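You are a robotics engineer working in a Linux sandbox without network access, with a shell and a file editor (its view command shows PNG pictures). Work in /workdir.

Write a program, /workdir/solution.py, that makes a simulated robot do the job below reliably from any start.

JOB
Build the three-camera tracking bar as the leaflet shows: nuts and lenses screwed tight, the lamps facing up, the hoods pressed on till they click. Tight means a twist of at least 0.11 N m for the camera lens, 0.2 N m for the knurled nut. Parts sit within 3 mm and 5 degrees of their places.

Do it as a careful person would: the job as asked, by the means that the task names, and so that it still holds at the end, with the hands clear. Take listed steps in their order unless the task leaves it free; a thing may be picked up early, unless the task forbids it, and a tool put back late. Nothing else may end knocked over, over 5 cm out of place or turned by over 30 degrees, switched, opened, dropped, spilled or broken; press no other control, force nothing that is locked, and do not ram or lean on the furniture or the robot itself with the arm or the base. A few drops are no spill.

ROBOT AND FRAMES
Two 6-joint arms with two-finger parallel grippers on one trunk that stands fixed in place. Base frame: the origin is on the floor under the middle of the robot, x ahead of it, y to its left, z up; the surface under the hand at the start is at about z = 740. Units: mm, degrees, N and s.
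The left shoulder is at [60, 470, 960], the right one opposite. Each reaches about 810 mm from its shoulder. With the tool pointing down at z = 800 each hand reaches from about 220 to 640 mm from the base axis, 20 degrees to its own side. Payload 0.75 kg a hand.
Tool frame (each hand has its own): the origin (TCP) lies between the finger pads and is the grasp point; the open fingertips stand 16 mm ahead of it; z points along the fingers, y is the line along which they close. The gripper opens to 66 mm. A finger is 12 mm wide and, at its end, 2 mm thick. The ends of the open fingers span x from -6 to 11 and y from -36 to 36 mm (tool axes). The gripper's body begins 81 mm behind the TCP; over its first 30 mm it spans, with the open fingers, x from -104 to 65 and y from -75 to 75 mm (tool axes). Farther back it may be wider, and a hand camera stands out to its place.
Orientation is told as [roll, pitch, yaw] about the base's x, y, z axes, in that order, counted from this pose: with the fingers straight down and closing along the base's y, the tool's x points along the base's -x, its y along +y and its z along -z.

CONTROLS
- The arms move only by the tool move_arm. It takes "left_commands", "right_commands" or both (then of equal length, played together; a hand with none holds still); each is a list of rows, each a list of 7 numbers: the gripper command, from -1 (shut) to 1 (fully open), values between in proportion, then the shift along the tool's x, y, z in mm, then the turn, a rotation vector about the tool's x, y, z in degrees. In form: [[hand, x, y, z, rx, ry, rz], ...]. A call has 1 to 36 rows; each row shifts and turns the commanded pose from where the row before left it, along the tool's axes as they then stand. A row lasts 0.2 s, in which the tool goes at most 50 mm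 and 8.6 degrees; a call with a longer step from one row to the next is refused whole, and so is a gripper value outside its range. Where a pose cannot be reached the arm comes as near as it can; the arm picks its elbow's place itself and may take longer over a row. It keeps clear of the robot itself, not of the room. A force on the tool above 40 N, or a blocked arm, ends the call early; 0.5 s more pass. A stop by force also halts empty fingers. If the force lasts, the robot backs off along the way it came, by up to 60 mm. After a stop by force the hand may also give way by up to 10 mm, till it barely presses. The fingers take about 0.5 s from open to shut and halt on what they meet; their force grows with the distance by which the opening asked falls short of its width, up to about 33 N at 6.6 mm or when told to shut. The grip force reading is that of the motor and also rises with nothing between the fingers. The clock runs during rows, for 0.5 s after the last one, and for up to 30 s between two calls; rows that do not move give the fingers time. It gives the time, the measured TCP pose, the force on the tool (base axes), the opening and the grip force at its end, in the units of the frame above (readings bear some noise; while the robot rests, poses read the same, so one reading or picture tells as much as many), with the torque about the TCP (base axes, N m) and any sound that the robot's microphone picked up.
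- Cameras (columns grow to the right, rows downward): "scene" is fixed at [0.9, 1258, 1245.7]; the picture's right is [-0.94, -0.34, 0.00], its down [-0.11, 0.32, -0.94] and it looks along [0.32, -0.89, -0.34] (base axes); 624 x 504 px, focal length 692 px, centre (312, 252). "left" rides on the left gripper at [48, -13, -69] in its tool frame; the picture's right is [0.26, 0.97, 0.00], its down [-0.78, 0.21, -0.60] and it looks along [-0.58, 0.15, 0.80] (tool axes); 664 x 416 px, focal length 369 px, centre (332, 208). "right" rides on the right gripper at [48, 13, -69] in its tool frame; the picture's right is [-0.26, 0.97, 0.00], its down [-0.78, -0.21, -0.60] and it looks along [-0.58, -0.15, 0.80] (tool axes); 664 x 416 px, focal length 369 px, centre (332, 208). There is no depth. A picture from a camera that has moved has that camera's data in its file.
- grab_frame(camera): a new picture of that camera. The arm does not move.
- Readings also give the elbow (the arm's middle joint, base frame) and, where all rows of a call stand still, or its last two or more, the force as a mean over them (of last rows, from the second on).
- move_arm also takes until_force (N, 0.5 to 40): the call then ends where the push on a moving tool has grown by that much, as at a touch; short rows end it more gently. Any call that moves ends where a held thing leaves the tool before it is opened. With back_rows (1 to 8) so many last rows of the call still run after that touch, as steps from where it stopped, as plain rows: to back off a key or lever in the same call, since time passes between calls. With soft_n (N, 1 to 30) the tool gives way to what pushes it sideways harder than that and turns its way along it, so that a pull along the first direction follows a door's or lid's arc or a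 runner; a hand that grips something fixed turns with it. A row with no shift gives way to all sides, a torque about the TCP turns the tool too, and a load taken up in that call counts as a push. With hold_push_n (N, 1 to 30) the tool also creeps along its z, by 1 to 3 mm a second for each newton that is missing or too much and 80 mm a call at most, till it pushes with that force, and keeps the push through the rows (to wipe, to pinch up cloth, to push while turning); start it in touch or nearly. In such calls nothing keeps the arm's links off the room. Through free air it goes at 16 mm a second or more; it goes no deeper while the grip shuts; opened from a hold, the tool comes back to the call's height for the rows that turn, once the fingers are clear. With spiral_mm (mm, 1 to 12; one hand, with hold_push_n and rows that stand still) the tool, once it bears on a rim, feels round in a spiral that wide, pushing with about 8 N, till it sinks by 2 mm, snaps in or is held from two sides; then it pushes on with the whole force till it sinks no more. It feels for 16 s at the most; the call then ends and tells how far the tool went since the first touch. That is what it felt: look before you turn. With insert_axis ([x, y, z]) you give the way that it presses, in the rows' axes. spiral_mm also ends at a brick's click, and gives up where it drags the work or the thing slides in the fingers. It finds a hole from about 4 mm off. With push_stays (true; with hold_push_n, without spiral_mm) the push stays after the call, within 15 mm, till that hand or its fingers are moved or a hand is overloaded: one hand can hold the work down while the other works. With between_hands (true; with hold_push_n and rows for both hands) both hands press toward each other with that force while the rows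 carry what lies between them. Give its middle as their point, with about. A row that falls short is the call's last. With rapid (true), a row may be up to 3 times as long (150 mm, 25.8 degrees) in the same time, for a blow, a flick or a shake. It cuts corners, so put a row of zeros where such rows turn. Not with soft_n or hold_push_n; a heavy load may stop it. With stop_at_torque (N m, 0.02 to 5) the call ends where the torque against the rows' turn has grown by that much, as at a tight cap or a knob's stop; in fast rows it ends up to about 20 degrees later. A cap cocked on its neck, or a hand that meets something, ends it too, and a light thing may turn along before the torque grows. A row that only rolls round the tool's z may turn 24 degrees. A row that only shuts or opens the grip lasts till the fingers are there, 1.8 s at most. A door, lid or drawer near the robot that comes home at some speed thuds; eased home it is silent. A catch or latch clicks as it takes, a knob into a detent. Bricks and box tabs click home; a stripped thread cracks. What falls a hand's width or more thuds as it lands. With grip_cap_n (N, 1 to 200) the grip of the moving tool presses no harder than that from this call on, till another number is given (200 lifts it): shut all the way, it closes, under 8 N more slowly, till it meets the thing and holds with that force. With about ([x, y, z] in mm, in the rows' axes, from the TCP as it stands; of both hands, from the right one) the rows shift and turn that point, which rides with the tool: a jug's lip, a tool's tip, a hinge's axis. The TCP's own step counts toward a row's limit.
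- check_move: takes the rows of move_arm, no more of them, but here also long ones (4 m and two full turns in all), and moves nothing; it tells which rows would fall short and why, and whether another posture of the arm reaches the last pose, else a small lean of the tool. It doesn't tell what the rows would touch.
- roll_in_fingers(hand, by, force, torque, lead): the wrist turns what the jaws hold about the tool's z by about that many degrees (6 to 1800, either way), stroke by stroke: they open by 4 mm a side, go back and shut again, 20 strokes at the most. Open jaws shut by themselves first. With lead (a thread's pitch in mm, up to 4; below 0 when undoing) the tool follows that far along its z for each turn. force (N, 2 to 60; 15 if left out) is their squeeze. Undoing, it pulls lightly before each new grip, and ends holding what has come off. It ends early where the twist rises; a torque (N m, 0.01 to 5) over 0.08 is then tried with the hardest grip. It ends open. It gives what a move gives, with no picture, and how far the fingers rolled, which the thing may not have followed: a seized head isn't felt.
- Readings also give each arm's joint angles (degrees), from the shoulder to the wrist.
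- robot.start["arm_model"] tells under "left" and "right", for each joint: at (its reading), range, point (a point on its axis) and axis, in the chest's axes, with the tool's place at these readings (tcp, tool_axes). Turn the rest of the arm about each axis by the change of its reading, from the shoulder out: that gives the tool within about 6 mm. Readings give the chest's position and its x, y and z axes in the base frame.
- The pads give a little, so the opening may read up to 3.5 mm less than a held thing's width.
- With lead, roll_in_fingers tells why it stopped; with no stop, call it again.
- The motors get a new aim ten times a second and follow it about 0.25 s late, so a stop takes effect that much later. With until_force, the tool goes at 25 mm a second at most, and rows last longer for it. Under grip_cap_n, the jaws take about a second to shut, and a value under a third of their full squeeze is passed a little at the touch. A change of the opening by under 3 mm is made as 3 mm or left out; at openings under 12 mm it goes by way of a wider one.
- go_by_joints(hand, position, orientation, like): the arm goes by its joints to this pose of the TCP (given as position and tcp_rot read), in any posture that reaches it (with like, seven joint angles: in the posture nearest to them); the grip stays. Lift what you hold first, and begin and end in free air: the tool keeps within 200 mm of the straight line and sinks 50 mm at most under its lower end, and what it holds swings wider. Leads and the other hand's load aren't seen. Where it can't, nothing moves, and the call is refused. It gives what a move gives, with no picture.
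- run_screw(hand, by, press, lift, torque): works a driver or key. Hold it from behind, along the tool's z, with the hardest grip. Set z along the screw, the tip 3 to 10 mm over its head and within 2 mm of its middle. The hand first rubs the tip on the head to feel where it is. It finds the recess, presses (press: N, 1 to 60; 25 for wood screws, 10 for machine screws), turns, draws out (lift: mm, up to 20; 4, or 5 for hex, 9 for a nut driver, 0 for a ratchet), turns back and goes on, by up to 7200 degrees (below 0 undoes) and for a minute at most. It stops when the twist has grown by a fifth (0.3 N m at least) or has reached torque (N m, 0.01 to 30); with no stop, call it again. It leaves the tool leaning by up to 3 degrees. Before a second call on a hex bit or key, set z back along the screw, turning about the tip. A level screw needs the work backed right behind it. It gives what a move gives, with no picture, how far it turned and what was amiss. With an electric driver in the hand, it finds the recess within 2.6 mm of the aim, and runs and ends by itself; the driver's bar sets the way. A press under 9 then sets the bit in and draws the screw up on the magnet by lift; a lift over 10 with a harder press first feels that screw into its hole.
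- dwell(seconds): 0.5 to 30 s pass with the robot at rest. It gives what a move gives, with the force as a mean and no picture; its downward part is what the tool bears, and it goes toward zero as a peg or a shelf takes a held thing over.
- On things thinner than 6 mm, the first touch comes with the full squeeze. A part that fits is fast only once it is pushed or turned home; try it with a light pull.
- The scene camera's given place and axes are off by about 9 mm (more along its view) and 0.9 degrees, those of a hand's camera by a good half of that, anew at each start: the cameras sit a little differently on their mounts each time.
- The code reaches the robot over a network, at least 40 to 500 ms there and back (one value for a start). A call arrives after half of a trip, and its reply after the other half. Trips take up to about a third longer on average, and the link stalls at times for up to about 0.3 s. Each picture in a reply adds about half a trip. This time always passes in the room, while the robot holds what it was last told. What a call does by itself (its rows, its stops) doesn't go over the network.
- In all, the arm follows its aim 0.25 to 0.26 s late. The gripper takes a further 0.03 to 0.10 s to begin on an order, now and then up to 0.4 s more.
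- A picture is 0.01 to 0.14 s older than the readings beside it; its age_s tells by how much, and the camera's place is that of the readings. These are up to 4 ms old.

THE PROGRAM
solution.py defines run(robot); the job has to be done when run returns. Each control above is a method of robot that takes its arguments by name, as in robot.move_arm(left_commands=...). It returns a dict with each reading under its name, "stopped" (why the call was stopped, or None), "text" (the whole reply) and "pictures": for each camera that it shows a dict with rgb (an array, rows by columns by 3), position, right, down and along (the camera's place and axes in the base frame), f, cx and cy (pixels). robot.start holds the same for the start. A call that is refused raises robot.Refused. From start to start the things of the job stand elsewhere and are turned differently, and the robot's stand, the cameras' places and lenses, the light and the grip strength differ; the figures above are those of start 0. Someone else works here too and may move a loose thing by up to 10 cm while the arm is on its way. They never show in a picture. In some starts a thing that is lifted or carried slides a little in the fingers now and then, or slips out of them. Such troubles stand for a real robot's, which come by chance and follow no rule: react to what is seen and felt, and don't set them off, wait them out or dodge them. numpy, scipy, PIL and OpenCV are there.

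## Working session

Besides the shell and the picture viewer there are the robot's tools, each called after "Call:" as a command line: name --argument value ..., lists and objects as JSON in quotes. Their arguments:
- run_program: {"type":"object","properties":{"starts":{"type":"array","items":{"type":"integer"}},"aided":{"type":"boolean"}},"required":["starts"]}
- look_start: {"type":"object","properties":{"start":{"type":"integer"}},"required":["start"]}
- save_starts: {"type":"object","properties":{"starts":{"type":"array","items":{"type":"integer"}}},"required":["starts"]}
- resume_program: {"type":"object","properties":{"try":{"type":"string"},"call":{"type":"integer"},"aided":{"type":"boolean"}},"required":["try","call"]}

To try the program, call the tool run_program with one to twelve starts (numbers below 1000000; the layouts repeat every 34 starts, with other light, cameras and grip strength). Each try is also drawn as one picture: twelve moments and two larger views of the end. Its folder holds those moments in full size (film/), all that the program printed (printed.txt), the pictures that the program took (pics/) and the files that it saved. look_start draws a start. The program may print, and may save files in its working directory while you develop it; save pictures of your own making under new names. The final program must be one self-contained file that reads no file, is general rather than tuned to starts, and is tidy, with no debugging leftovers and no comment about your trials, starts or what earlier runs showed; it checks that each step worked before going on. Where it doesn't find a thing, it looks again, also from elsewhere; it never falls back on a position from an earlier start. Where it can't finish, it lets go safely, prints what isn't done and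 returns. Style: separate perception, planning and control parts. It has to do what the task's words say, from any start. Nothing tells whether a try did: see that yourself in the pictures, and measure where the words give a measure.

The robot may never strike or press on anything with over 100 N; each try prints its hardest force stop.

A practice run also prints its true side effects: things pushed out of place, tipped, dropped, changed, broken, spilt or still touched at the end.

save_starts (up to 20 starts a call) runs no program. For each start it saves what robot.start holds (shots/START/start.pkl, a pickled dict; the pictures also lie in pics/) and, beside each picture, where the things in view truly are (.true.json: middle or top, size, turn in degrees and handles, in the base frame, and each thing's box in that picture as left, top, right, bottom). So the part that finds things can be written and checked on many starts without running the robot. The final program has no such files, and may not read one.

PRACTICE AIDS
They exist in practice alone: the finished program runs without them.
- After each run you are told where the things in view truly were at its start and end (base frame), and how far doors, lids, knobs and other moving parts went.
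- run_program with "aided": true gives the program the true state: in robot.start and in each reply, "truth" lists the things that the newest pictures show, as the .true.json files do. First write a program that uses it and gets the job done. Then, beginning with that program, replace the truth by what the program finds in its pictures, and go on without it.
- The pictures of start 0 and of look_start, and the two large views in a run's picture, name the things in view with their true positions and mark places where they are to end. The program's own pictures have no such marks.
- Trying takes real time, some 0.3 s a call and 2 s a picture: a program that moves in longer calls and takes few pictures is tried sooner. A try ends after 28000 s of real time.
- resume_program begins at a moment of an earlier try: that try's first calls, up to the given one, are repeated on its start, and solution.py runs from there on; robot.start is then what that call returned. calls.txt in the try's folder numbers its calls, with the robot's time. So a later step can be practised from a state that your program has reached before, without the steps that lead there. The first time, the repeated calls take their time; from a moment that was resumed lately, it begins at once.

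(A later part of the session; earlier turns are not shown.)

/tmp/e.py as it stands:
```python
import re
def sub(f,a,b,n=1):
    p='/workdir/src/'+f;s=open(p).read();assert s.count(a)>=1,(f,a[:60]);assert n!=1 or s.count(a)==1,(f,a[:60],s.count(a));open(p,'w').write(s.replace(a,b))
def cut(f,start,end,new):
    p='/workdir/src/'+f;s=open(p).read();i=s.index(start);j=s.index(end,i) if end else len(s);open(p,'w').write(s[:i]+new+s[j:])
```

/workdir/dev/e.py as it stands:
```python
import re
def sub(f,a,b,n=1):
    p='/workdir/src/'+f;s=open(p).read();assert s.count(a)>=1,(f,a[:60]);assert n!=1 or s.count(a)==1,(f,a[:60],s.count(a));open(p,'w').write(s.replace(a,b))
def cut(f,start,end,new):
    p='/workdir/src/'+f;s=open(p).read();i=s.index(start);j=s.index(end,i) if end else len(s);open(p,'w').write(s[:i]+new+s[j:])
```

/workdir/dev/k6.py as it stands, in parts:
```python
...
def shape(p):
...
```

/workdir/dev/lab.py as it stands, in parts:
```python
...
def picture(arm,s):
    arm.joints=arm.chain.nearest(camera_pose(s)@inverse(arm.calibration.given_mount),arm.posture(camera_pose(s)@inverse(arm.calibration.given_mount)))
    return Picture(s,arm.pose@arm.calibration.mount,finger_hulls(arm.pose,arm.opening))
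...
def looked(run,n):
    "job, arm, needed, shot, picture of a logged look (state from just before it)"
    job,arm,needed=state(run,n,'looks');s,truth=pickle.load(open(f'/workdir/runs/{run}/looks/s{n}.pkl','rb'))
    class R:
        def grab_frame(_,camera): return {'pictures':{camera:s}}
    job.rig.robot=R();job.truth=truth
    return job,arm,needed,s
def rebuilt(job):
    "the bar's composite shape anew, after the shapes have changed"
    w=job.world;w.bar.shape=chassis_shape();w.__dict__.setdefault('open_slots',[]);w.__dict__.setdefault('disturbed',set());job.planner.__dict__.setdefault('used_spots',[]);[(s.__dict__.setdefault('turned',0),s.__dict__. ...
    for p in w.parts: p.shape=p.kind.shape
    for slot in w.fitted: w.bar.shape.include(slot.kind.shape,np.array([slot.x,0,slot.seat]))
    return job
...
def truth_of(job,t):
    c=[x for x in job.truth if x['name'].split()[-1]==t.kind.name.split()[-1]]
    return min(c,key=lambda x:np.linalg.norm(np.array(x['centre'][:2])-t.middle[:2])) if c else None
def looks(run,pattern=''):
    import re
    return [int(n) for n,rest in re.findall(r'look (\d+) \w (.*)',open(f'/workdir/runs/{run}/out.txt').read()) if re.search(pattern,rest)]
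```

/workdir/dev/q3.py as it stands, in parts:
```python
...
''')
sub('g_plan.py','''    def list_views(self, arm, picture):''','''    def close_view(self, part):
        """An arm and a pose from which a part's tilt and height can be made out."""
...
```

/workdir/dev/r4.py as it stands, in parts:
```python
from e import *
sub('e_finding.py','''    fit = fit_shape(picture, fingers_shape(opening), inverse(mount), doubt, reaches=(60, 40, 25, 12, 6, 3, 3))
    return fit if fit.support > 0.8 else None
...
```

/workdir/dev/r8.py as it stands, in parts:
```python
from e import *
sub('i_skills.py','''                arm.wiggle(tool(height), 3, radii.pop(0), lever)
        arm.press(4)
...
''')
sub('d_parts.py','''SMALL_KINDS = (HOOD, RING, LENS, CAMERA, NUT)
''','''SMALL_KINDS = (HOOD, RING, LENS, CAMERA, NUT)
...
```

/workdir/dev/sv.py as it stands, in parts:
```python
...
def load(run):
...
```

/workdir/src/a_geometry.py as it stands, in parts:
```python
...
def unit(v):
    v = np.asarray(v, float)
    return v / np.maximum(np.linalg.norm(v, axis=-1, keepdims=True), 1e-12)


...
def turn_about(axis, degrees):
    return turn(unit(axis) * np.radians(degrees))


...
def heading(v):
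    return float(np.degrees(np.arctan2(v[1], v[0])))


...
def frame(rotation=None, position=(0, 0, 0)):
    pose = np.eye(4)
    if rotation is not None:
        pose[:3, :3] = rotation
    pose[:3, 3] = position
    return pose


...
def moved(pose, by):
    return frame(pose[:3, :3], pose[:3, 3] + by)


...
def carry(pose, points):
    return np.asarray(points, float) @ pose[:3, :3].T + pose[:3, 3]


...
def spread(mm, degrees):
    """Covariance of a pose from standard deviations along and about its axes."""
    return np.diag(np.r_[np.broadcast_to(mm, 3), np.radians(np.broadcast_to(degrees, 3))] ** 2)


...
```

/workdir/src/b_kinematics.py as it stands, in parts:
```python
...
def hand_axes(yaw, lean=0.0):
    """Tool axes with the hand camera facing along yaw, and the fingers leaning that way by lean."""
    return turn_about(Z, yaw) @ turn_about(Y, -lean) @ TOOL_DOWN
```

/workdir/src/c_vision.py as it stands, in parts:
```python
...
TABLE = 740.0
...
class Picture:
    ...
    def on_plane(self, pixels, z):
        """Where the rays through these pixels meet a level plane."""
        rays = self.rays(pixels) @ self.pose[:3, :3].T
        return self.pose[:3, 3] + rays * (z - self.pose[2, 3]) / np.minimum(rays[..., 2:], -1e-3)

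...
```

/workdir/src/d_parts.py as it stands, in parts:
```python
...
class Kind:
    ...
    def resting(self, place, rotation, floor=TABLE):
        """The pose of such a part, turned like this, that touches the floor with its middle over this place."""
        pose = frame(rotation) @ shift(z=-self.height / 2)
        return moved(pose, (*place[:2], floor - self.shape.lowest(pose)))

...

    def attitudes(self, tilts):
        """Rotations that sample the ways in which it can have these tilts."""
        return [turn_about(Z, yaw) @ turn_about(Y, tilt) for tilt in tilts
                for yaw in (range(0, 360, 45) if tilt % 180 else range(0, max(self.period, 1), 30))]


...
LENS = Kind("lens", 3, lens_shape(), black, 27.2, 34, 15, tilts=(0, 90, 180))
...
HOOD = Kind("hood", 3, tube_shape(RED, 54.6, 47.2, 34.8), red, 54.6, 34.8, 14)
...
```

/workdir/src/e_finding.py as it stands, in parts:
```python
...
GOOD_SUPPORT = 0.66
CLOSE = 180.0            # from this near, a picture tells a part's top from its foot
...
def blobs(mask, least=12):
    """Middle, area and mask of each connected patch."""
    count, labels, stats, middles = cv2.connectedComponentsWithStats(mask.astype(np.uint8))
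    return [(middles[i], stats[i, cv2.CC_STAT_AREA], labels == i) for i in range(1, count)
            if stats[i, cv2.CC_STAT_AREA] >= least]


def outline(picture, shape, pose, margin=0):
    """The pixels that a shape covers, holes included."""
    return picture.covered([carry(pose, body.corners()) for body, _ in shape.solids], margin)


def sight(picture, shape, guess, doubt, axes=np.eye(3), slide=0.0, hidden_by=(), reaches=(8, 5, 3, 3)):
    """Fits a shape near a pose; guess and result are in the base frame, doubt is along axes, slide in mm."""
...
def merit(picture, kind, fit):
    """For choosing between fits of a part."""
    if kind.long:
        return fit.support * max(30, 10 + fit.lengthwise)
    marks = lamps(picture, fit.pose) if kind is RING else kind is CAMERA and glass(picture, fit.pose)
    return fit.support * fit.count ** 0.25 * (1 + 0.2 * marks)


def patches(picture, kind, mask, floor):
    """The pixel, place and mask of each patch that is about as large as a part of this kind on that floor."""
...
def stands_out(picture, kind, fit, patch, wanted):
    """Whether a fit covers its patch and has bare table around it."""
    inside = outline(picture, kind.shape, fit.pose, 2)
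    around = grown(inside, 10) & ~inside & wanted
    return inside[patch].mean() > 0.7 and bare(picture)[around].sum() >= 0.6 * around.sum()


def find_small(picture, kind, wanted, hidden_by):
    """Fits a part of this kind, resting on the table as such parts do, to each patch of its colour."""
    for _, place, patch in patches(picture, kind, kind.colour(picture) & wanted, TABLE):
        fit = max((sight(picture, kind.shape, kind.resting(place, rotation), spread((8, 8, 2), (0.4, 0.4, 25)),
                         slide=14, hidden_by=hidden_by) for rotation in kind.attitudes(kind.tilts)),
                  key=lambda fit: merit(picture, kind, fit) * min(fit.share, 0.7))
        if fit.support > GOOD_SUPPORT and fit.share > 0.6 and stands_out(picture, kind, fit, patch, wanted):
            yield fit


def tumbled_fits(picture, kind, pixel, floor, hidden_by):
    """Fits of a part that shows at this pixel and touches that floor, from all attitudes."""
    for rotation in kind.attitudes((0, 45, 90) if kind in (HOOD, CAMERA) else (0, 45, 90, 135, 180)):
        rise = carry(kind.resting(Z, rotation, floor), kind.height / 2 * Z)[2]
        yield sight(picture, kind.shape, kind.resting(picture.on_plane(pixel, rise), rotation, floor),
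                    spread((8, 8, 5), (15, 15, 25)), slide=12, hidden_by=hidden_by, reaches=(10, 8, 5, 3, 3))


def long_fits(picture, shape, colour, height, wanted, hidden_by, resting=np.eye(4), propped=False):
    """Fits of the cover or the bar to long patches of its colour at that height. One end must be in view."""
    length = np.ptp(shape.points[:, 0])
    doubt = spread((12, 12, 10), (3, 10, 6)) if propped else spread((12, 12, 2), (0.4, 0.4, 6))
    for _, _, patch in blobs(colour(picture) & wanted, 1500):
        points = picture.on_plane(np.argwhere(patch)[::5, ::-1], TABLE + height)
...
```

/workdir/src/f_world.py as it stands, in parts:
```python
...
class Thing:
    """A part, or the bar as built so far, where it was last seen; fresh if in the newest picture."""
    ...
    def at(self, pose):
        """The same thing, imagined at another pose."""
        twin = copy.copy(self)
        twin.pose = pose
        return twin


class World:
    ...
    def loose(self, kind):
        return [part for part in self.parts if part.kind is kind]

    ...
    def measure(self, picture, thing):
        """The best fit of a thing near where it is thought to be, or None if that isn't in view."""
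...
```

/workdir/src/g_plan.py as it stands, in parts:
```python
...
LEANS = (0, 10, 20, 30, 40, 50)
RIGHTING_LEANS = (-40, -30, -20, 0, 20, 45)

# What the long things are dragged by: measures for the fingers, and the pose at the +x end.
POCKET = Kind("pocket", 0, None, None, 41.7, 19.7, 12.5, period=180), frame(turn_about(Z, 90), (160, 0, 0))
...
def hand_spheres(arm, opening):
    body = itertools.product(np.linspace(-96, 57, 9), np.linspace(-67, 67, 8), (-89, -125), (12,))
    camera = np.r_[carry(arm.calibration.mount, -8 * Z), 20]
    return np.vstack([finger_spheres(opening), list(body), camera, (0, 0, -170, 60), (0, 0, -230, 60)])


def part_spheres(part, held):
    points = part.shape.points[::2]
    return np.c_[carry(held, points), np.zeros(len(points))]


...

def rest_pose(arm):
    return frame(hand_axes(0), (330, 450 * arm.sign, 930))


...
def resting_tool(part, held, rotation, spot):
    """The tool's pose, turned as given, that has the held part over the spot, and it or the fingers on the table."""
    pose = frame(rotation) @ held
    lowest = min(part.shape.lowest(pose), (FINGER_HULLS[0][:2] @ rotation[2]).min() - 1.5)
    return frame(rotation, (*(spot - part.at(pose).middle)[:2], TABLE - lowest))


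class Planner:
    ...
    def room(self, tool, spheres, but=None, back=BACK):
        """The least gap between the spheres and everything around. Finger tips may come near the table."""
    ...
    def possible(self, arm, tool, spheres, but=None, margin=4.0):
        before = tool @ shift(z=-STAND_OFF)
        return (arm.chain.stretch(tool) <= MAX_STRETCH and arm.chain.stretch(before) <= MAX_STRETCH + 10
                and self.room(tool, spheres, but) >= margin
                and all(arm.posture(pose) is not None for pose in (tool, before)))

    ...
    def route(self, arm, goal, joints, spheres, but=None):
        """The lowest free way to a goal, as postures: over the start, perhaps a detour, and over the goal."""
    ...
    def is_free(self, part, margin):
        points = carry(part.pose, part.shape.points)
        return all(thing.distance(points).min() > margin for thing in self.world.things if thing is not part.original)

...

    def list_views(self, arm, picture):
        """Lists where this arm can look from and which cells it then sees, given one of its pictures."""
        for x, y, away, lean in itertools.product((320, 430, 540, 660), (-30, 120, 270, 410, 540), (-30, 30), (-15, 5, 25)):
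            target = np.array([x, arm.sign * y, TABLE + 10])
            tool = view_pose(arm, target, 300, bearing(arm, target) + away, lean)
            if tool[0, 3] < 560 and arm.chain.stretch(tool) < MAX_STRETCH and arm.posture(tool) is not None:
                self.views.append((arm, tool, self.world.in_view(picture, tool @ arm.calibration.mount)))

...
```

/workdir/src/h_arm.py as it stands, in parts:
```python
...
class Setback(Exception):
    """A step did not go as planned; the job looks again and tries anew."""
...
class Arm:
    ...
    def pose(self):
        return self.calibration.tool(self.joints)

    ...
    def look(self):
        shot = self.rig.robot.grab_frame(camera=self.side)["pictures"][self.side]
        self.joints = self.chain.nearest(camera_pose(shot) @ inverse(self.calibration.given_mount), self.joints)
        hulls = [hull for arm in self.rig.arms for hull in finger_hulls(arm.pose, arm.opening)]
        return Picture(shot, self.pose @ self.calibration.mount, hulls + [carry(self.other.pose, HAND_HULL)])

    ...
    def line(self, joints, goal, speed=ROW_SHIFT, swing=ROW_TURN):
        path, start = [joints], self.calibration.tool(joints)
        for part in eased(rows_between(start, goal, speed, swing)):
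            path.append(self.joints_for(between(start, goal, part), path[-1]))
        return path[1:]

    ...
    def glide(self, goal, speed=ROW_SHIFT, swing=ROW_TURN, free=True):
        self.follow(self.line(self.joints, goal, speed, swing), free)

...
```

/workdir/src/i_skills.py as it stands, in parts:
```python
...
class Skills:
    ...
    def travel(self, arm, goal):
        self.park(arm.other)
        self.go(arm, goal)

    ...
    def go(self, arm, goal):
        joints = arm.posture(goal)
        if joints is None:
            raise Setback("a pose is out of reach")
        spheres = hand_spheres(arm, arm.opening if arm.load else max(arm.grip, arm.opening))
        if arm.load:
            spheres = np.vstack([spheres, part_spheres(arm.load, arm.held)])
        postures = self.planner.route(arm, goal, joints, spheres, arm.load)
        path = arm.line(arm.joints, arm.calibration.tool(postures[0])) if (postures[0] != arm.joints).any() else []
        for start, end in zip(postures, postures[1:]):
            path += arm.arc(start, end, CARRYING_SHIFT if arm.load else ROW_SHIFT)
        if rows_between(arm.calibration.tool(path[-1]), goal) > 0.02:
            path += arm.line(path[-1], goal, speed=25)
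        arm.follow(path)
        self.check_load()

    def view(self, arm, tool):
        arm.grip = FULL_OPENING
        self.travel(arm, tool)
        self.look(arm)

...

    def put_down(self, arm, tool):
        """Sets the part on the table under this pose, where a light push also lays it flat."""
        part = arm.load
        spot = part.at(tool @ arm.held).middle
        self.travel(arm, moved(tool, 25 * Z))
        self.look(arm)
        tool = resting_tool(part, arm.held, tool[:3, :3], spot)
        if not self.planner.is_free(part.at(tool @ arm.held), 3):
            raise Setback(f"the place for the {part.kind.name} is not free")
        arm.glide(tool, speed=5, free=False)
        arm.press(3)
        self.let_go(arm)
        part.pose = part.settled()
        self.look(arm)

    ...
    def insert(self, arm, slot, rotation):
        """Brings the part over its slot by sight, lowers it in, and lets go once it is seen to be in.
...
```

View /workdir/view/m.png

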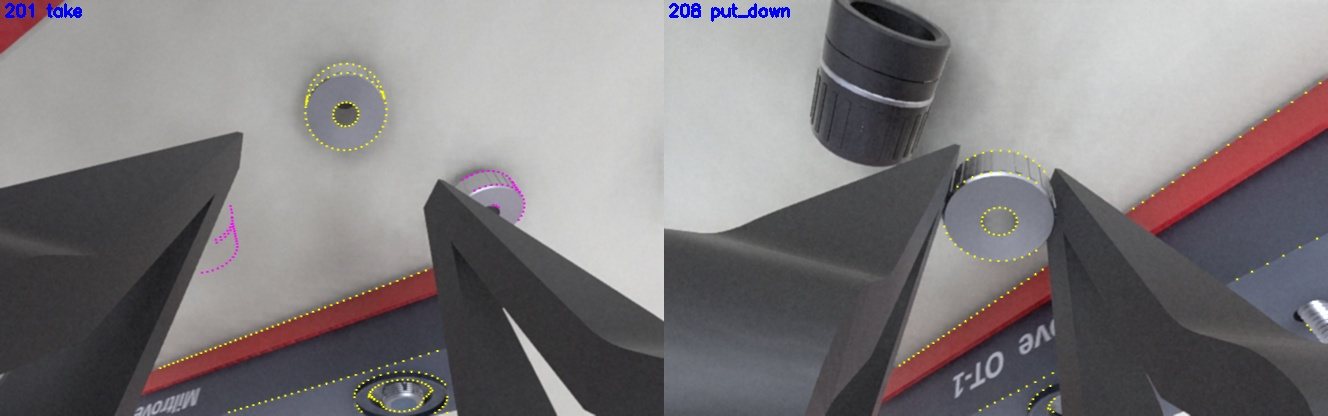

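```bash
cd /workdir && cat > dev/t1.py <<'EOF'
from lab import *
job,arm,needed,s=looked('047_start248',208);rebuilt(job)
pic=arm.look();w=job.world
wanted=pic.free.copy()
for t in w.things:
    if t is arm.load: t.pose=arm.pose@arm.held
    wanted&=~outline(pic,t.shape,t.pose,4)
for kind in (LENS,):
  for m,area,patch in blobs(kind.colour(pic)&wanted,40):
    place=pic.on_plane(m,TABLE+17);d=np.linalg.norm(place-pic.pose[:3,3]);print(m,area,place,d,area*(d/pic.f/kind.width)**2)
  for _,place,patch in patches(pic,kind,kind.colour(pic)&wanted,TABLE):
    for r in kind.attitudes(kind.tilts):
        f=sight(pic,kind.shape,kind.resting(place,r),spread((8,8,2),(.4,.4,25)),slide=14)
        print(Thing(kind,f.pose).middle,round(heading(f.pose[:3,2])),round(f.support,2),round(f.share,2),round(f.count),stands_out(pic,kind,f,patch,wanted))
print([ (t['name'],t['centre']) for t in job.truth if 'lens' in t['name']])
EOF
cd dev && python t1.py; sed -n 40,60p lab.py; cat m1.py | head -40
```

```text
[213.7  81.3] 16926 [307.4  -3.9 757. ] 102.0420866329318 1.751432342731629
[336.3 292.1] 377 [385.3 -37.6 757. ] 142.8560820300389 0.07645734049312683
[307.9  -4.8 756.7] 12 0.36 1.0 135 True
[318.7   0.2 756.6] 3 0.38 0.94 78 False
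[304.8 -15.4 755.3] 43 0.4 0.95 73 False
[308.9  -5.  754.2] 94 0.48 0.89 89 True
[307.7  -7.1 752. ] 130 0.4 0.93 95 True
[302.1 -10.5 755.4] 178 0.39 0.98 82 False
[301.6  -5.1 753.6] -140 0.37 0.91 79 True
[305.5  -5.2 751.8] -85 0.47 0.84 72 True
[312.   -2.1 751.5] -41 0.39 0.99 85 True
[306.6  -4.4 757.2] -173 0.51 1.0 86 True
[('camera lens', [311.0, -1.0, 754.0]), ('lens hood', [474.0, -338.0, 758.0]), ('camera lens', [384.0, 292.0, 754.0]), ('lens hood', [323.0, -156.0, 758.0]), ('camera lens', [358.0, 405.0, 754.0]), ('lens hood', [524.0, -434.0, 758.0])]
    import f_world,i_skills,e_finding
    def spy(*a,**k):
        f=e_finding.sight(*a,**k);fits.append(f);return f
    f_world.sight=i_skills.sight=spy;err=None
    try: job.skills.look(arm,*needed)
    except Setback as e: err=str(e)
    for t in job.world.things: t.fit=next((f for f in fits if f.pose is t.pose),None)
    return job,arm,needed,s,err,fits
def truth_of(job,t):
    c=[x for x in job.truth if x['name'].split()[-1]==t.kind.name.split()[-1]]
    return min(c,key=lambda x:np.linalg.norm(np.array(x['centre'][:2])-t.middle[:2])) if c else None
def looks(run,pattern=''):
    import re
    return [int(n) for n,rest in re.findall(r'look (\d+) \w (.*)',open(f'/workdir/runs/{run}/out.txt').read()) if re.search(pattern,rest)]
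"regression: replay every STEP-th look; report errors, losses, flips and wrong things vs truth"
from lab import *
pat,step=sys.argv[1],int(sys.argv[2]);runs=sys.argv[3:];cnt=0;T0=time.process_time();slow=[]
for run in runs:
    for n in looks(run,pat)[::step]:
        j0,*_=looked(run,n);b=[(t.kind.name,t.middle.round(),round(t.tilt)) for t in j0.world.things]
        t0=time.process_time();job,arm,needed,s,err,fits=replay(run,n);dt=time.process_time()-t0;cnt+=1
        if dt>2.5: slow.append((run[-2:],n,round(dt,1)))
        w=job.world;msg=[]
        if err: msg.append('ERR '+err)
        if len(w.things)<len(b): msg.append('LOST '+str([x[0] for x in b if not any(t.kind.name==x[0] and np.linalg.norm(t.middle-x[1])<20 for t in w.things)]))
        for t in w.parts:
            T=truth_of(job,t)
            if t.fresh and t.fit is not None and T:
                d=np.linalg.norm(t.middle-T['centre']);e=abs(t.tilt-T['tilt'])
                if t.kind is HOOD: e=min(e,abs(180-e))
                if d>14 or e>12: msg.append(f"BAD {t.kind.name} d{d:.0f} tilt {t.tilt:.0f}/{T['tilt']} sup {t.fit.support:.2f} dist {t.fit.distance:.0f}")
        if msg: print(run[4:],n,msg,flush=True)
print(cnt,'looks',round((time.process_time()-T0)/cnt,2),'s each; slow',slow)
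```

```bash
cd /workdir && cat > dev/t2.py <<'EOF'
"how often find_small finds a known table part that is near the camera, if it is forgotten"
from lab import *
import collections,e_finding
stat=collections.defaultdict(list);T0=time.process_time();step=int(sys.argv[1])
for run in sys.argv[2:]:
    for n in looks(run,'')[::step]:
        job,arm,needed,s=looked(run,n);rebuilt(job);w=job.world
        if arm.load: arm.load.pose=arm.pose@arm.held
        pic=arm.look()
        for t in list(w.parts):
            T=truth_of(job,t)
            if t.kind.long or t is arm.load or t in w.strays or not T or np.linalg.norm(t.middle-T['centre'])>14 or t.askew or (t.lying and t.kind is not LENS): continue
            d=np.linalg.norm(t.middle-pic.pose[:3,3])
            if d>220: continue
            f=w.measure(pic,t)
            if not f or f.support<0.66 or f.share<0.62: continue
            wanted=pic.free.copy()
            for o in w.things:
                if o is not t: wanted&=~outline(pic,o.shape,o.pose,4)
            hid=[(o.shape,o.pose) for o in w.things if o.kind.long or o is arm.load]
            t0=time.process_time();fs=list(find_small(pic,t.kind,wanted,hid));dt=time.process_time()-t0
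            ok=any(np.linalg.norm(t.at(x.pose).middle-t.at(f.pose).middle)<5 and t.at(x.pose).lying==t.lying for x in fs)
            stat[t.kind.name+('/lying' if t.lying else ''),'<130' if d<130 else '<170' if d<170 else '<220'].append((ok,dt))
for k,v in sorted(stat.items()): print(k,sum(x[0] for x in v),'/',len(v),round(np.mean([x[1] for x in v]),2),'s')
print(round(time.process_time()-T0))
EOF
cd dev && (python t2.py 1 047_start238 047_start241 047_start243 047_start246 047_start249 > /tmp/a1 & python t2.py 1 046_start228 046_start230 046_start231 046_start235 046_start237 > /tmp/a2; wait; paste /tmp/a1 /tmp/a2)
```

```text
	('camera', '<130') 14 / 14 0.09 s
	('camera', '<170') 15 / 15 0.11 s
	('camera', '<220') 3 / 3 0.08 s
	('hood', '<130') 12 / 17 0.04 s
	('hood', '<170') 14 / 18 0.04 s
	('hood', '<220') 8 / 9 0.04 s
	('lamp ring', '<130') 16 / 16 0.07 s
	('lamp ring', '<170') 20 / 20 0.07 s
	('lamp ring', '<220') 23 / 24 0.06 s
	('lens', '<130') 7 / 9 0.38 s
	('lens', '<170') 14 / 15 0.35 s
	('lens', '<220') 1 / 1 0.39 s
	('lens/lying', '<130') 9 / 18 0.4 s
	('lens/lying', '<170') 6 / 8 0.46 s
	('lens/lying', '<220') 7 / 8 0.31 s
	('nut', '<130') 12 / 13 0.05 s
	('nut', '<170') 8 / 8 0.05 s
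	('nut', '<220') 2 / 3 0.05 s
	88Traceback (most recent call last):
  File "/workdir/dev/t2.py", line 12, in <module>
    if t.kind.long or t is arm.load or t in w.strays or not T or np.linalg.norm(t.middle-T['centre'])>14 or t.askew or (t.lying and t.kind is not LENS): continue
                                            ^^^^^^^^
  File "/workdir/src/f_world.py", line 97, in strays
    return [part for part in self.parts if self.bar.distance(part.footprint) < 0.1]
                                           ~~~~~~~~~~~~~~~~~^^^^^^^^^^^^^^^^
  File "/workdir/src/f_world.py", line 64, in distance
    return self.shape.distance(carry(inverse(self.pose), points))
                                     ~~~~~~~^^^^^^^^^^^
  File "/workdir/src/a_geometry.py", line 82, in inverse
    return frame(pose[:3, :3].T, -pose[:3, :3].T @ pose[:3, 3])
                 ~~~~^^^^^^^^
TypeError: 'NoneType' object is not subscriptable
```

```bash
cd /workdir && sed -i 's/w=job.world$/w=job.world\n        if not w.has_bar: continue/' dev/t2.py && cat > /tmp/ed.py <<'EOF'
import sys; sys.path.insert(0,'/workdir/dev')
from e import *
sub('d_parts.py','''    def attitudes(self, tilts):
        """Rotations that sample the ways in which it can have these tilts."""
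        return [turn_about(Z, yaw) @ turn_about(Y, tilt) for tilt in tilts
                for yaw in (range(0, 360, 45) if tilt % 180 else range(0, max(self.period, 1), 30))]
''','''    def attitudes(self, tilts, step=45):
        """Rotations that sample the ways in which it can have these tilts."""
        return [turn_about(Z, yaw) @ turn_about(Y, tilt) for tilt in tilts
                for yaw in (range(0, 360, step) if tilt % 180 else range(0, max(self.period, 1), 30))]
''')
sub('e_finding.py','''    """Fits a part of this kind, resting on the table as such parts do, to each patch of its colour."""
    for _, place, patch in patches(picture, kind, kind.colour(picture) & wanted, TABLE):
        fit = max((sight(picture, kind.shape, kind.resting(place, rotation), spread((8, 8, 2), (0.4, 0.4, 25)),
                         slide=14, hidden_by=hidden_by) for rotation in kind.attitudes(kind.tilts)),
                  key=lambda fit: merit(picture, kind, fit) * min(fit.share, 0.7))
''','''    """Fits a part of this kind, resting on the table as such parts do, to each patch of its colour.

    A near part shows large, so its guesses have to lie closer together, and their fits to reach farther.
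    """
    for _, place, patch in patches(picture, kind, kind.colour(picture) & wanted, TABLE):
        near = np.linalg.norm(place - picture.pose[:3, 3]) < CLOSE + 40
        guesses = [(rotation, (8, 5, 3, 3)) for rotation in kind.attitudes(kind.tilts)]
        guesses += [(rotation, (18, 12, 8, 5, 3, 3)) for rotation in kind.attitudes(kind.tilts, 24) if near]
        fit = max((sight(picture, kind.shape, kind.resting(place, rotation), spread((8, 8, 2), (0.4, 0.4, 25)),
                         slide=14, hidden_by=hidden_by, reaches=reaches) for rotation, reaches in guesses),
                  key=lambda fit: merit(picture, kind, fit) * min(fit.share, 0.7))
''')
EOF
python /tmp/ed.py; cd dev; sed -i 's/            stat\[t.kind/            if not ok: print("miss",run[-3:],n,t.kind.name,t.lying,round(d),round(f.share,2),len(fs),[round(a*(np.linalg.norm(pic.on_plane(m,TABLE+17)-pic.pose[:3,3])\/pic.f\/t.kind.width)**2,2) for m,a,_ in blobs(t.kind.colour(pic)\&wanted,400)],file=sys.stderr)\n            stat[t.kind/' t2.py; (python t2.py 1 047_start238 047_start241 047_start243 047_start246 047_start249 > /tmp/a1 & python t2.py 1 046_start228 046_start230 046_start231 046_start235 046_start237 > /tmp/a2; wait; paste /tmp/a1 /tmp/a2) 2>&1
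```

```text
miss 228 56 nut False 198 1.0 1 [np.float64(0.42), np.float64(31721.03), np.float64(275958.18), np.float64(29692.31)]
miss 238 696 lens False 125 0.69 1 [np.float64(0.22), np.float64(1.18), np.float64(4.53)]
miss 228 996 hood False 139 1.0 0 [np.float64(1.18), np.float64(0.83)]
miss 228 1050 hood False 138 0.97 0 [np.float64(1.03), np.float64(0.82)]
miss 238 997 hood False 118 0.94 0 [np.float64(0.1), np.float64(0.84)]
miss 228 1094 hood False 127 1.0 0 [np.float64(0.84)]
miss 230 183 nut False 172 1.0 1 [np.float64(0.51), np.float64(1119854.42), np.float64(34697.75), np.float64(199142.12), np.float64(83872.05)]
miss 241 354 nut False 120 1.0 1 [np.float64(0.36), np.float64(343461.78), np.float64(696593.88), np.float64(4.08), np.float64(16086.79)]
miss 230 443 lamp ring False 204 0.89 0 [np.float64(0.23)]
miss 230 591 lens True 120 1.0 0 [np.float64(1.84), np.float64(9.38)]
miss 230 603 lens True 127 1.0 0 [np.float64(15.6)]
miss 230 1127 hood False 116 1.0 0 [np.float64(0.79)]
miss 231 494 lens True 116 1.0 0 [np.float64(0.48)]
miss 243 981 hood False 135 1.0 0 [np.float64(0.85), np.float64(0.82)]
miss 231 1034 hood False 123 1.0 0 [np.float64(0.79)]
miss 231 1037 hood False 127 1.0 0 [np.float64(0.62), np.float64(0.81)]
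miss 235 539 lens False 137 1.0 1 [np.float64(0.42), np.float64(1.16)]
miss 235 987 hood False 134 1.0 0 [np.float64(0.88), np.float64(0.84)]
miss 249 460 lens True 128 1.0 0 [np.float64(0.97), np.float64(0.15), np.float64(0.67), np.float64(16722.11), np.float64(19427.11), np.float64(13081.99)]
('camera', '<130') 11 / 11 0.21 s	('camera', '<130') 14 / 14 0.19 s
('camera', '<170') 11 / 11 0.19 s	('camera', '<170') 15 / 15 0.21 s
('camera', '<220') 3 / 3 0.16 s	('camera', '<220') 3 / 3 0.15 s
('hood', '<130') 7 / 8 0.08 s	('hood', '<130') 13 / 17 0.08 s
('hood', '<170') 17 / 18 0.08 s	('hood', '<170') 15 / 18 0.08 s
('hood', '<220') 11 / 11 0.07 s	('hood', '<220') 9 / 9 0.07 s
('lamp ring', '<130') 7 / 7 0.13 s	('lamp ring', '<130') 16 / 16 0.13 s
('lamp ring', '<170') 19 / 19 0.13 s	('lamp ring', '<170') 20 / 20 0.13 s
('lamp ring', '<220') 19 / 19 0.11 s	('lamp ring', '<220') 23 / 24 0.12 s
('lens', '<130') 5 / 6 1.08 s	('lens', '<130') 9 / 9 1.13 s
('lens', '<170') 17 / 17 1.15 s	('lens', '<170') 14 / 15 1.08 s
('lens', '<220') 1 / 1 1.17 s	('lens', '<220') 1 / 1 1.21 s
('lens/lying', '<130') 17 / 18 1.44 s	('lens/lying', '<130') 15 / 18 1.26 s
('lens/lying', '<170') 21 / 21 1.26 s	('lens/lying', '<170') 8 / 8 1.42 s
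('lens/lying', '<220') 9 / 9 1.11 s	('lens/lying', '<220') 8 / 8 0.93 s
('nut', '<130') 4 / 5 0.07 s	('nut', '<130') 13 / 13 0.08 s
('nut', '<170') 10 / 10 0.07 s	('nut', '<170') 8 / 8 0.08 s
('nut', '<220') 11 / 11 0.08 s	('nut', '<220') 1 / 3 0.07 s
155	145
```

```bash
cd /workdir/dev && cat > t3.py <<'EOF'
from lab import *
for run,n,kind in (('046_start228',1094,HOOD),('046_start230',1127,HOOD),('046_start231',1034,HOOD),('047_start238',997,HOOD),('046_start230',591,LENS),('047_start249',460,LENS),('046_start231',494,LENS)):
    job,arm,needed,s=looked(run,n);rebuilt(job);w=job.world;pic=arm.look()
    t=min(w.loose(kind),key=lambda t:np.linalg.norm(t.middle-pic.pose[:3,3]));f=w.measure(pic,t)
    wanted=pic.free.copy()
    for o in w.things:
        if o is not t: wanted&=~outline(pic,o.shape,o.pose,4)
    for _,place,patch in patches(pic,kind,kind.colour(pic)&wanted,TABLE):
        for sl in (14,22):
            g=max((sight(pic,kind.shape,kind.resting(place,r),spread((8,8,2),(.4,.4,25)),slide=sl,reaches=(18,12,8,5,3,3)) for r in kind.attitudes(kind.tilts,24)),key=lambda g:g.support)
            print(run,n,'place off',(place-t.at(f.pose).middle)[:2],'slide',sl,'fit off',t.at(g.pose).middle-t.at(f.pose).middle,round(g.support,2),round(g.share,2),stands_out(pic,kind,g,patch,wanted),'true sup',round(f.support,2))
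EOF
python t3.py
```

```text
046_start228 1094 place off [3.6 2.6] slide 14 fit off [ 0.3  0.1 -0.8] 0.01 1.0 True true sup 0.99
046_start228 1094 place off [3.6 2.6] slide 22 fit off [ 0.5  0.1 -1.2] 0.76 1.0 True true sup 0.99
046_start230 1127 place off [2.3 2.9] slide 14 fit off [ 0.5  0.8 -1.6] 0.38 1.0 False true sup 0.99
046_start230 1127 place off [2.3 2.9] slide 22 fit off [ 0.4  0.5 -1.2] 0.62 1.0 False true sup 0.99
046_start231 1034 place off [3.1 4.5] slide 14 fit off [ 1.5  1.6 -2.9] 0.36 1.0 True true sup 0.98
046_start231 1034 place off [3.1 4.5] slide 22 fit off [ 1.4  1.6 -2.9] 0.36 1.0 True true sup 0.98
047_start238 997 place off [ 3.1 -0.4] slide 14 fit off [ 0.8 -0.7 -1.8] 0.43 0.95 True true sup 0.98
047_start238 997 place off [ 3.1 -0.4] slide 22 fit off [ 0.8 -0.7 -1.7] 0.45 0.95 True true sup 0.98
046_start230 591 place off [ 6.3 -0.2] slide 14 fit off [0. 0. 0.] 0.89 1.0 False true sup 0.89
046_start230 591 place off [ 6.3 -0.2] slide 22 fit off [0. 0. 0.] 0.89 1.0 False true sup 0.89
047_start249 460 place off [-12.1 -18.8] slide 14 fit off [-0.4 -7.1  3.4] 0.54 1.0 True true sup 0.96
047_start249 460 place off [-12.1 -18.8] slide 22 fit off [-1.5 -1.8  2.2] 0.81 1.0 True true sup 0.96
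047_start249 460 place off [ 97.1 276.6] slide 14 fit off [133.8 278.9   5.2] 0.42 1.0 False true sup 0.96
047_start249 460 place off [ 97.1 276.6] slide 22 fit off [115.6 292.5  12.4] 0.49 1.0 False true sup 0.96
046_start231 494 place off [-22.8   7.5] slide 14 fit off [-20.7   9.1   3. ] 0.51 0.85 True true sup 0.83
046_start231 494 place off [-22.8   7.5] slide 22 fit off [-15.5   4.   -0.1] 0.62 0.89 True true sup 0.83
```

```bash
cd /workdir && cat > /tmp/ed.py <<'EOF'
import sys; sys.path.insert(0,'/workdir/dev')
from e import *
cut('e_finding.py','def find_small(','def tumbled_fits','''def find_small(picture, kind, wanted, hidden_by):
    """Fits a part of this kind, resting on the table as such parts do, to each patch of its colour.

    A near part shows large, so it takes more guesses, fits that reach farther, and a second pass.
    """
    def fitted(guess, slide=14, **options):
        return sight(picture, kind.shape, guess, spread((8, 8, 2), (0.4, 0.4, 25)), np.eye(3), slide, hidden_by, **options)

    def worth(fit):
        return merit(picture, kind, fit) * min(fit.share, 0.7)

    for _, place, patch in patches(picture, kind, kind.colour(picture) & wanted, TABLE):
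        fits = [fitted(kind.resting(place, rotation)) for rotation in kind.attitudes(kind.tilts)]
        if np.linalg.norm(place - picture.pose[:3, 3]) < CLOSE + 40:
            fits += [fitted(kind.resting(place, rotation), 20, reaches=(18, 12, 8, 5, 3, 3))
                     for rotation in kind.attitudes(kind.tilts, 24)]
            fits += [fitted(moved(fit.pose, rise * Z), 4) for fit in sorted(fits, key=worth)[-2:] for rise in (-2, 0, 2)]
        fit = max(fits, key=worth)
        if fit.support > GOOD_SUPPORT and fit.share > 0.6 and stands_out(picture, kind, fit, patch, wanted):
            yield fit


''')
sub('g_plan.py','''RIGHTING_LEANS = (-40, -30, -20, 0, 20, 45)
''','''RIGHTING_LEANS = (-40, -30, -20, 0, 20, 45)
BETWEEN_FINGERS, PAST_FINGERS = (-0.33, 0.08, 0.94), (-0.74, 0.17, 0.65)     # lines of sight, in the left tool's frame
''')
cut('g_plan.py','def part_spheres(','def rest_pose','''def load_spheres(arm):
    """Spheres for the hand as it is now, and for what it carries."""
    if not arm.load:
        return hand_spheres(arm, max(arm.grip, arm.opening))
    points = carry(arm.held, arm.load.shape.points[::2])
    return np.vstack([hand_spheres(arm, arm.opening), np.c_[points, np.zeros(len(points))]])


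def view_pose(arm, target, distance, yaw, lean, line=BETWEEN_FINGERS):
    """The tool's pose from which the hand camera sees the target along that line."""
    rotation = hand_axes(yaw, lean)
    way = rotation @ unit(np.multiply(line, (1, arm.sign, 1)))
    return frame(rotation, target - distance * way - rotation @ arm.calibration.mount[:3, 3])


''')
sub('g_plan.py','''    def list_views(self, arm, picture):
''','''    def approaches(self, arm, tool):
        """The poses to look from before a part is set down: one that shows the spot past the fingers, and one over it."""
        spot, yaw, spheres = arm.load.at(tool @ arm.held).middle, heading(tool[:3, 1]) - 90, load_spheres(arm)
        views = [view_pose(arm, spot, distance, yaw, lean, PAST_FINGERS)
                 for distance, lean in itertools.product((185, 215), (0, -10, 10)) if not arm.load.kind.long]
        views = [view for view in views if view[2, 3] > TABLE + 55 and self.possible(arm, view, spheres, arm.load, 15)]
        return views[:1] + [moved(tool, 25 * Z)]

    def list_views(self, arm, picture):
''')
sub('i_skills.py','''        spheres = hand_spheres(arm, arm.opening if arm.load else max(arm.grip, arm.opening))
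        if arm.load:
            spheres = np.vstack([spheres, part_spheres(arm.load, arm.held)])
        postures = self.planner.route(arm, goal, joints, spheres, arm.load)
''','''        postures = self.planner.route(arm, goal, joints, load_spheres(arm), arm.load)
''')
cut('i_skills.py','    def put_down(','        arm.glide(tool, speed=5, free=False)','''    def put_down(self, arm, tool):
        """Sets the part on the table under this pose, if it and the opening fingers are seen to have room there.

        A light push also lays it flat.
        """
        part, spheres = arm.load, hand_spheres(arm, self.grasp.opening)
        spot = part.at(tool @ arm.held).middle
        for pose in self.planner.approaches(arm, tool):
            self.travel(arm, pose)
            self.look(arm)
            tool = resting_tool(part, arm.held, tool[:3, :3], spot)
            if not self.planner.is_free(part.at(tool @ arm.held), 3) or self.planner.room(tool, spheres, part) < 0:
                raise Setback(f"the place for the {part.kind.name} is not free")
''')
EOF
python /tmp/ed.py; grep -n "part_spheres" src/*.py dev/simplan.py dev/hooks.py; cd dev; (python t2.py 2 047_start238 047_start241 047_start243 047_start246 047_start249 > /tmp/a1 & python t2.py 2 046_start228 046_start230 046_start231 046_start235 046_start237 > /tmp/a2; wait; paste /tmp/a1 /tmp/a2) 2>&1 | cut -c1-110
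```

```text
miss 230 183 nut False 172 1.0 1 [np.float64(0.51), np.float64(1119854.42), np.float64(34697.75), np.float64(1
miss 230 591 lens True 120 1.0 0 [np.float64(1.84), np.float64(9.38)]
miss 231 40 lamp ring False 177 0.92 1 [np.float64(0.43)]
miss 231 494 lens True 116 1.0 0 [np.float64(0.48)]
miss 235 539 lens False 137 1.0 1 [np.float64(0.42), np.float64(1.16)]
('camera', '<130') 7 / 7 0.48 s	('camera', '<130') 7 / 7 0.4 s
('camera', '<170') 6 / 6 0.35 s	('camera', '<170') 6 / 6 0.36 s
('camera', '<220') 2 / 2 0.27 s	('camera', '<220') 2 / 2 0.21 s
('hood', '<130') 2 / 2 0.27 s	('hood', '<130') 7 / 7 0.31 s
('hood', '<170') 14 / 14 0.28 s	('hood', '<170') 8 / 8 0.33 s
('hood', '<220') 5 / 5 0.18 s	('hood', '<220') 5 / 5 0.17 s
('lamp ring', '<130') 5 / 5 0.37 s	('lamp ring', '<130') 7 / 7 0.39 s
('lamp ring', '<170') 8 / 8 0.31 s	('lamp ring', '<170') 9 / 9 0.29 s
('lamp ring', '<220') 8 / 8 0.21 s	('lamp ring', '<220') 12 / 13 0.24 s
('lens', '<130') 4 / 4 1.66 s	('lens', '<130') 4 / 4 1.53 s
('lens', '<170') 9 / 9 1.36 s	('lens', '<170') 9 / 10 1.37 s
('lens/lying', '<130') 8 / 8 2.64 s	('lens/lying', '<130') 9 / 11 2.11 s
('lens/lying', '<170') 9 / 9 1.66 s	('lens/lying', '<170') 5 / 5 1.76 s
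('lens/lying', '<220') 4 / 4 0.98 s	('lens/lying', '<220') 5 / 5 1.16 s
('nut', '<130') 1 / 1 0.17 s	('nut', '<130') 5 / 5 0.25 s
('nut', '<170') 5 / 5 0.16 s	('nut', '<170') 2 / 2 0.26 s
('nut', '<220') 4 / 4 0.16 s	('nut', '<220') 1 / 2 0.16 s
103	107
```

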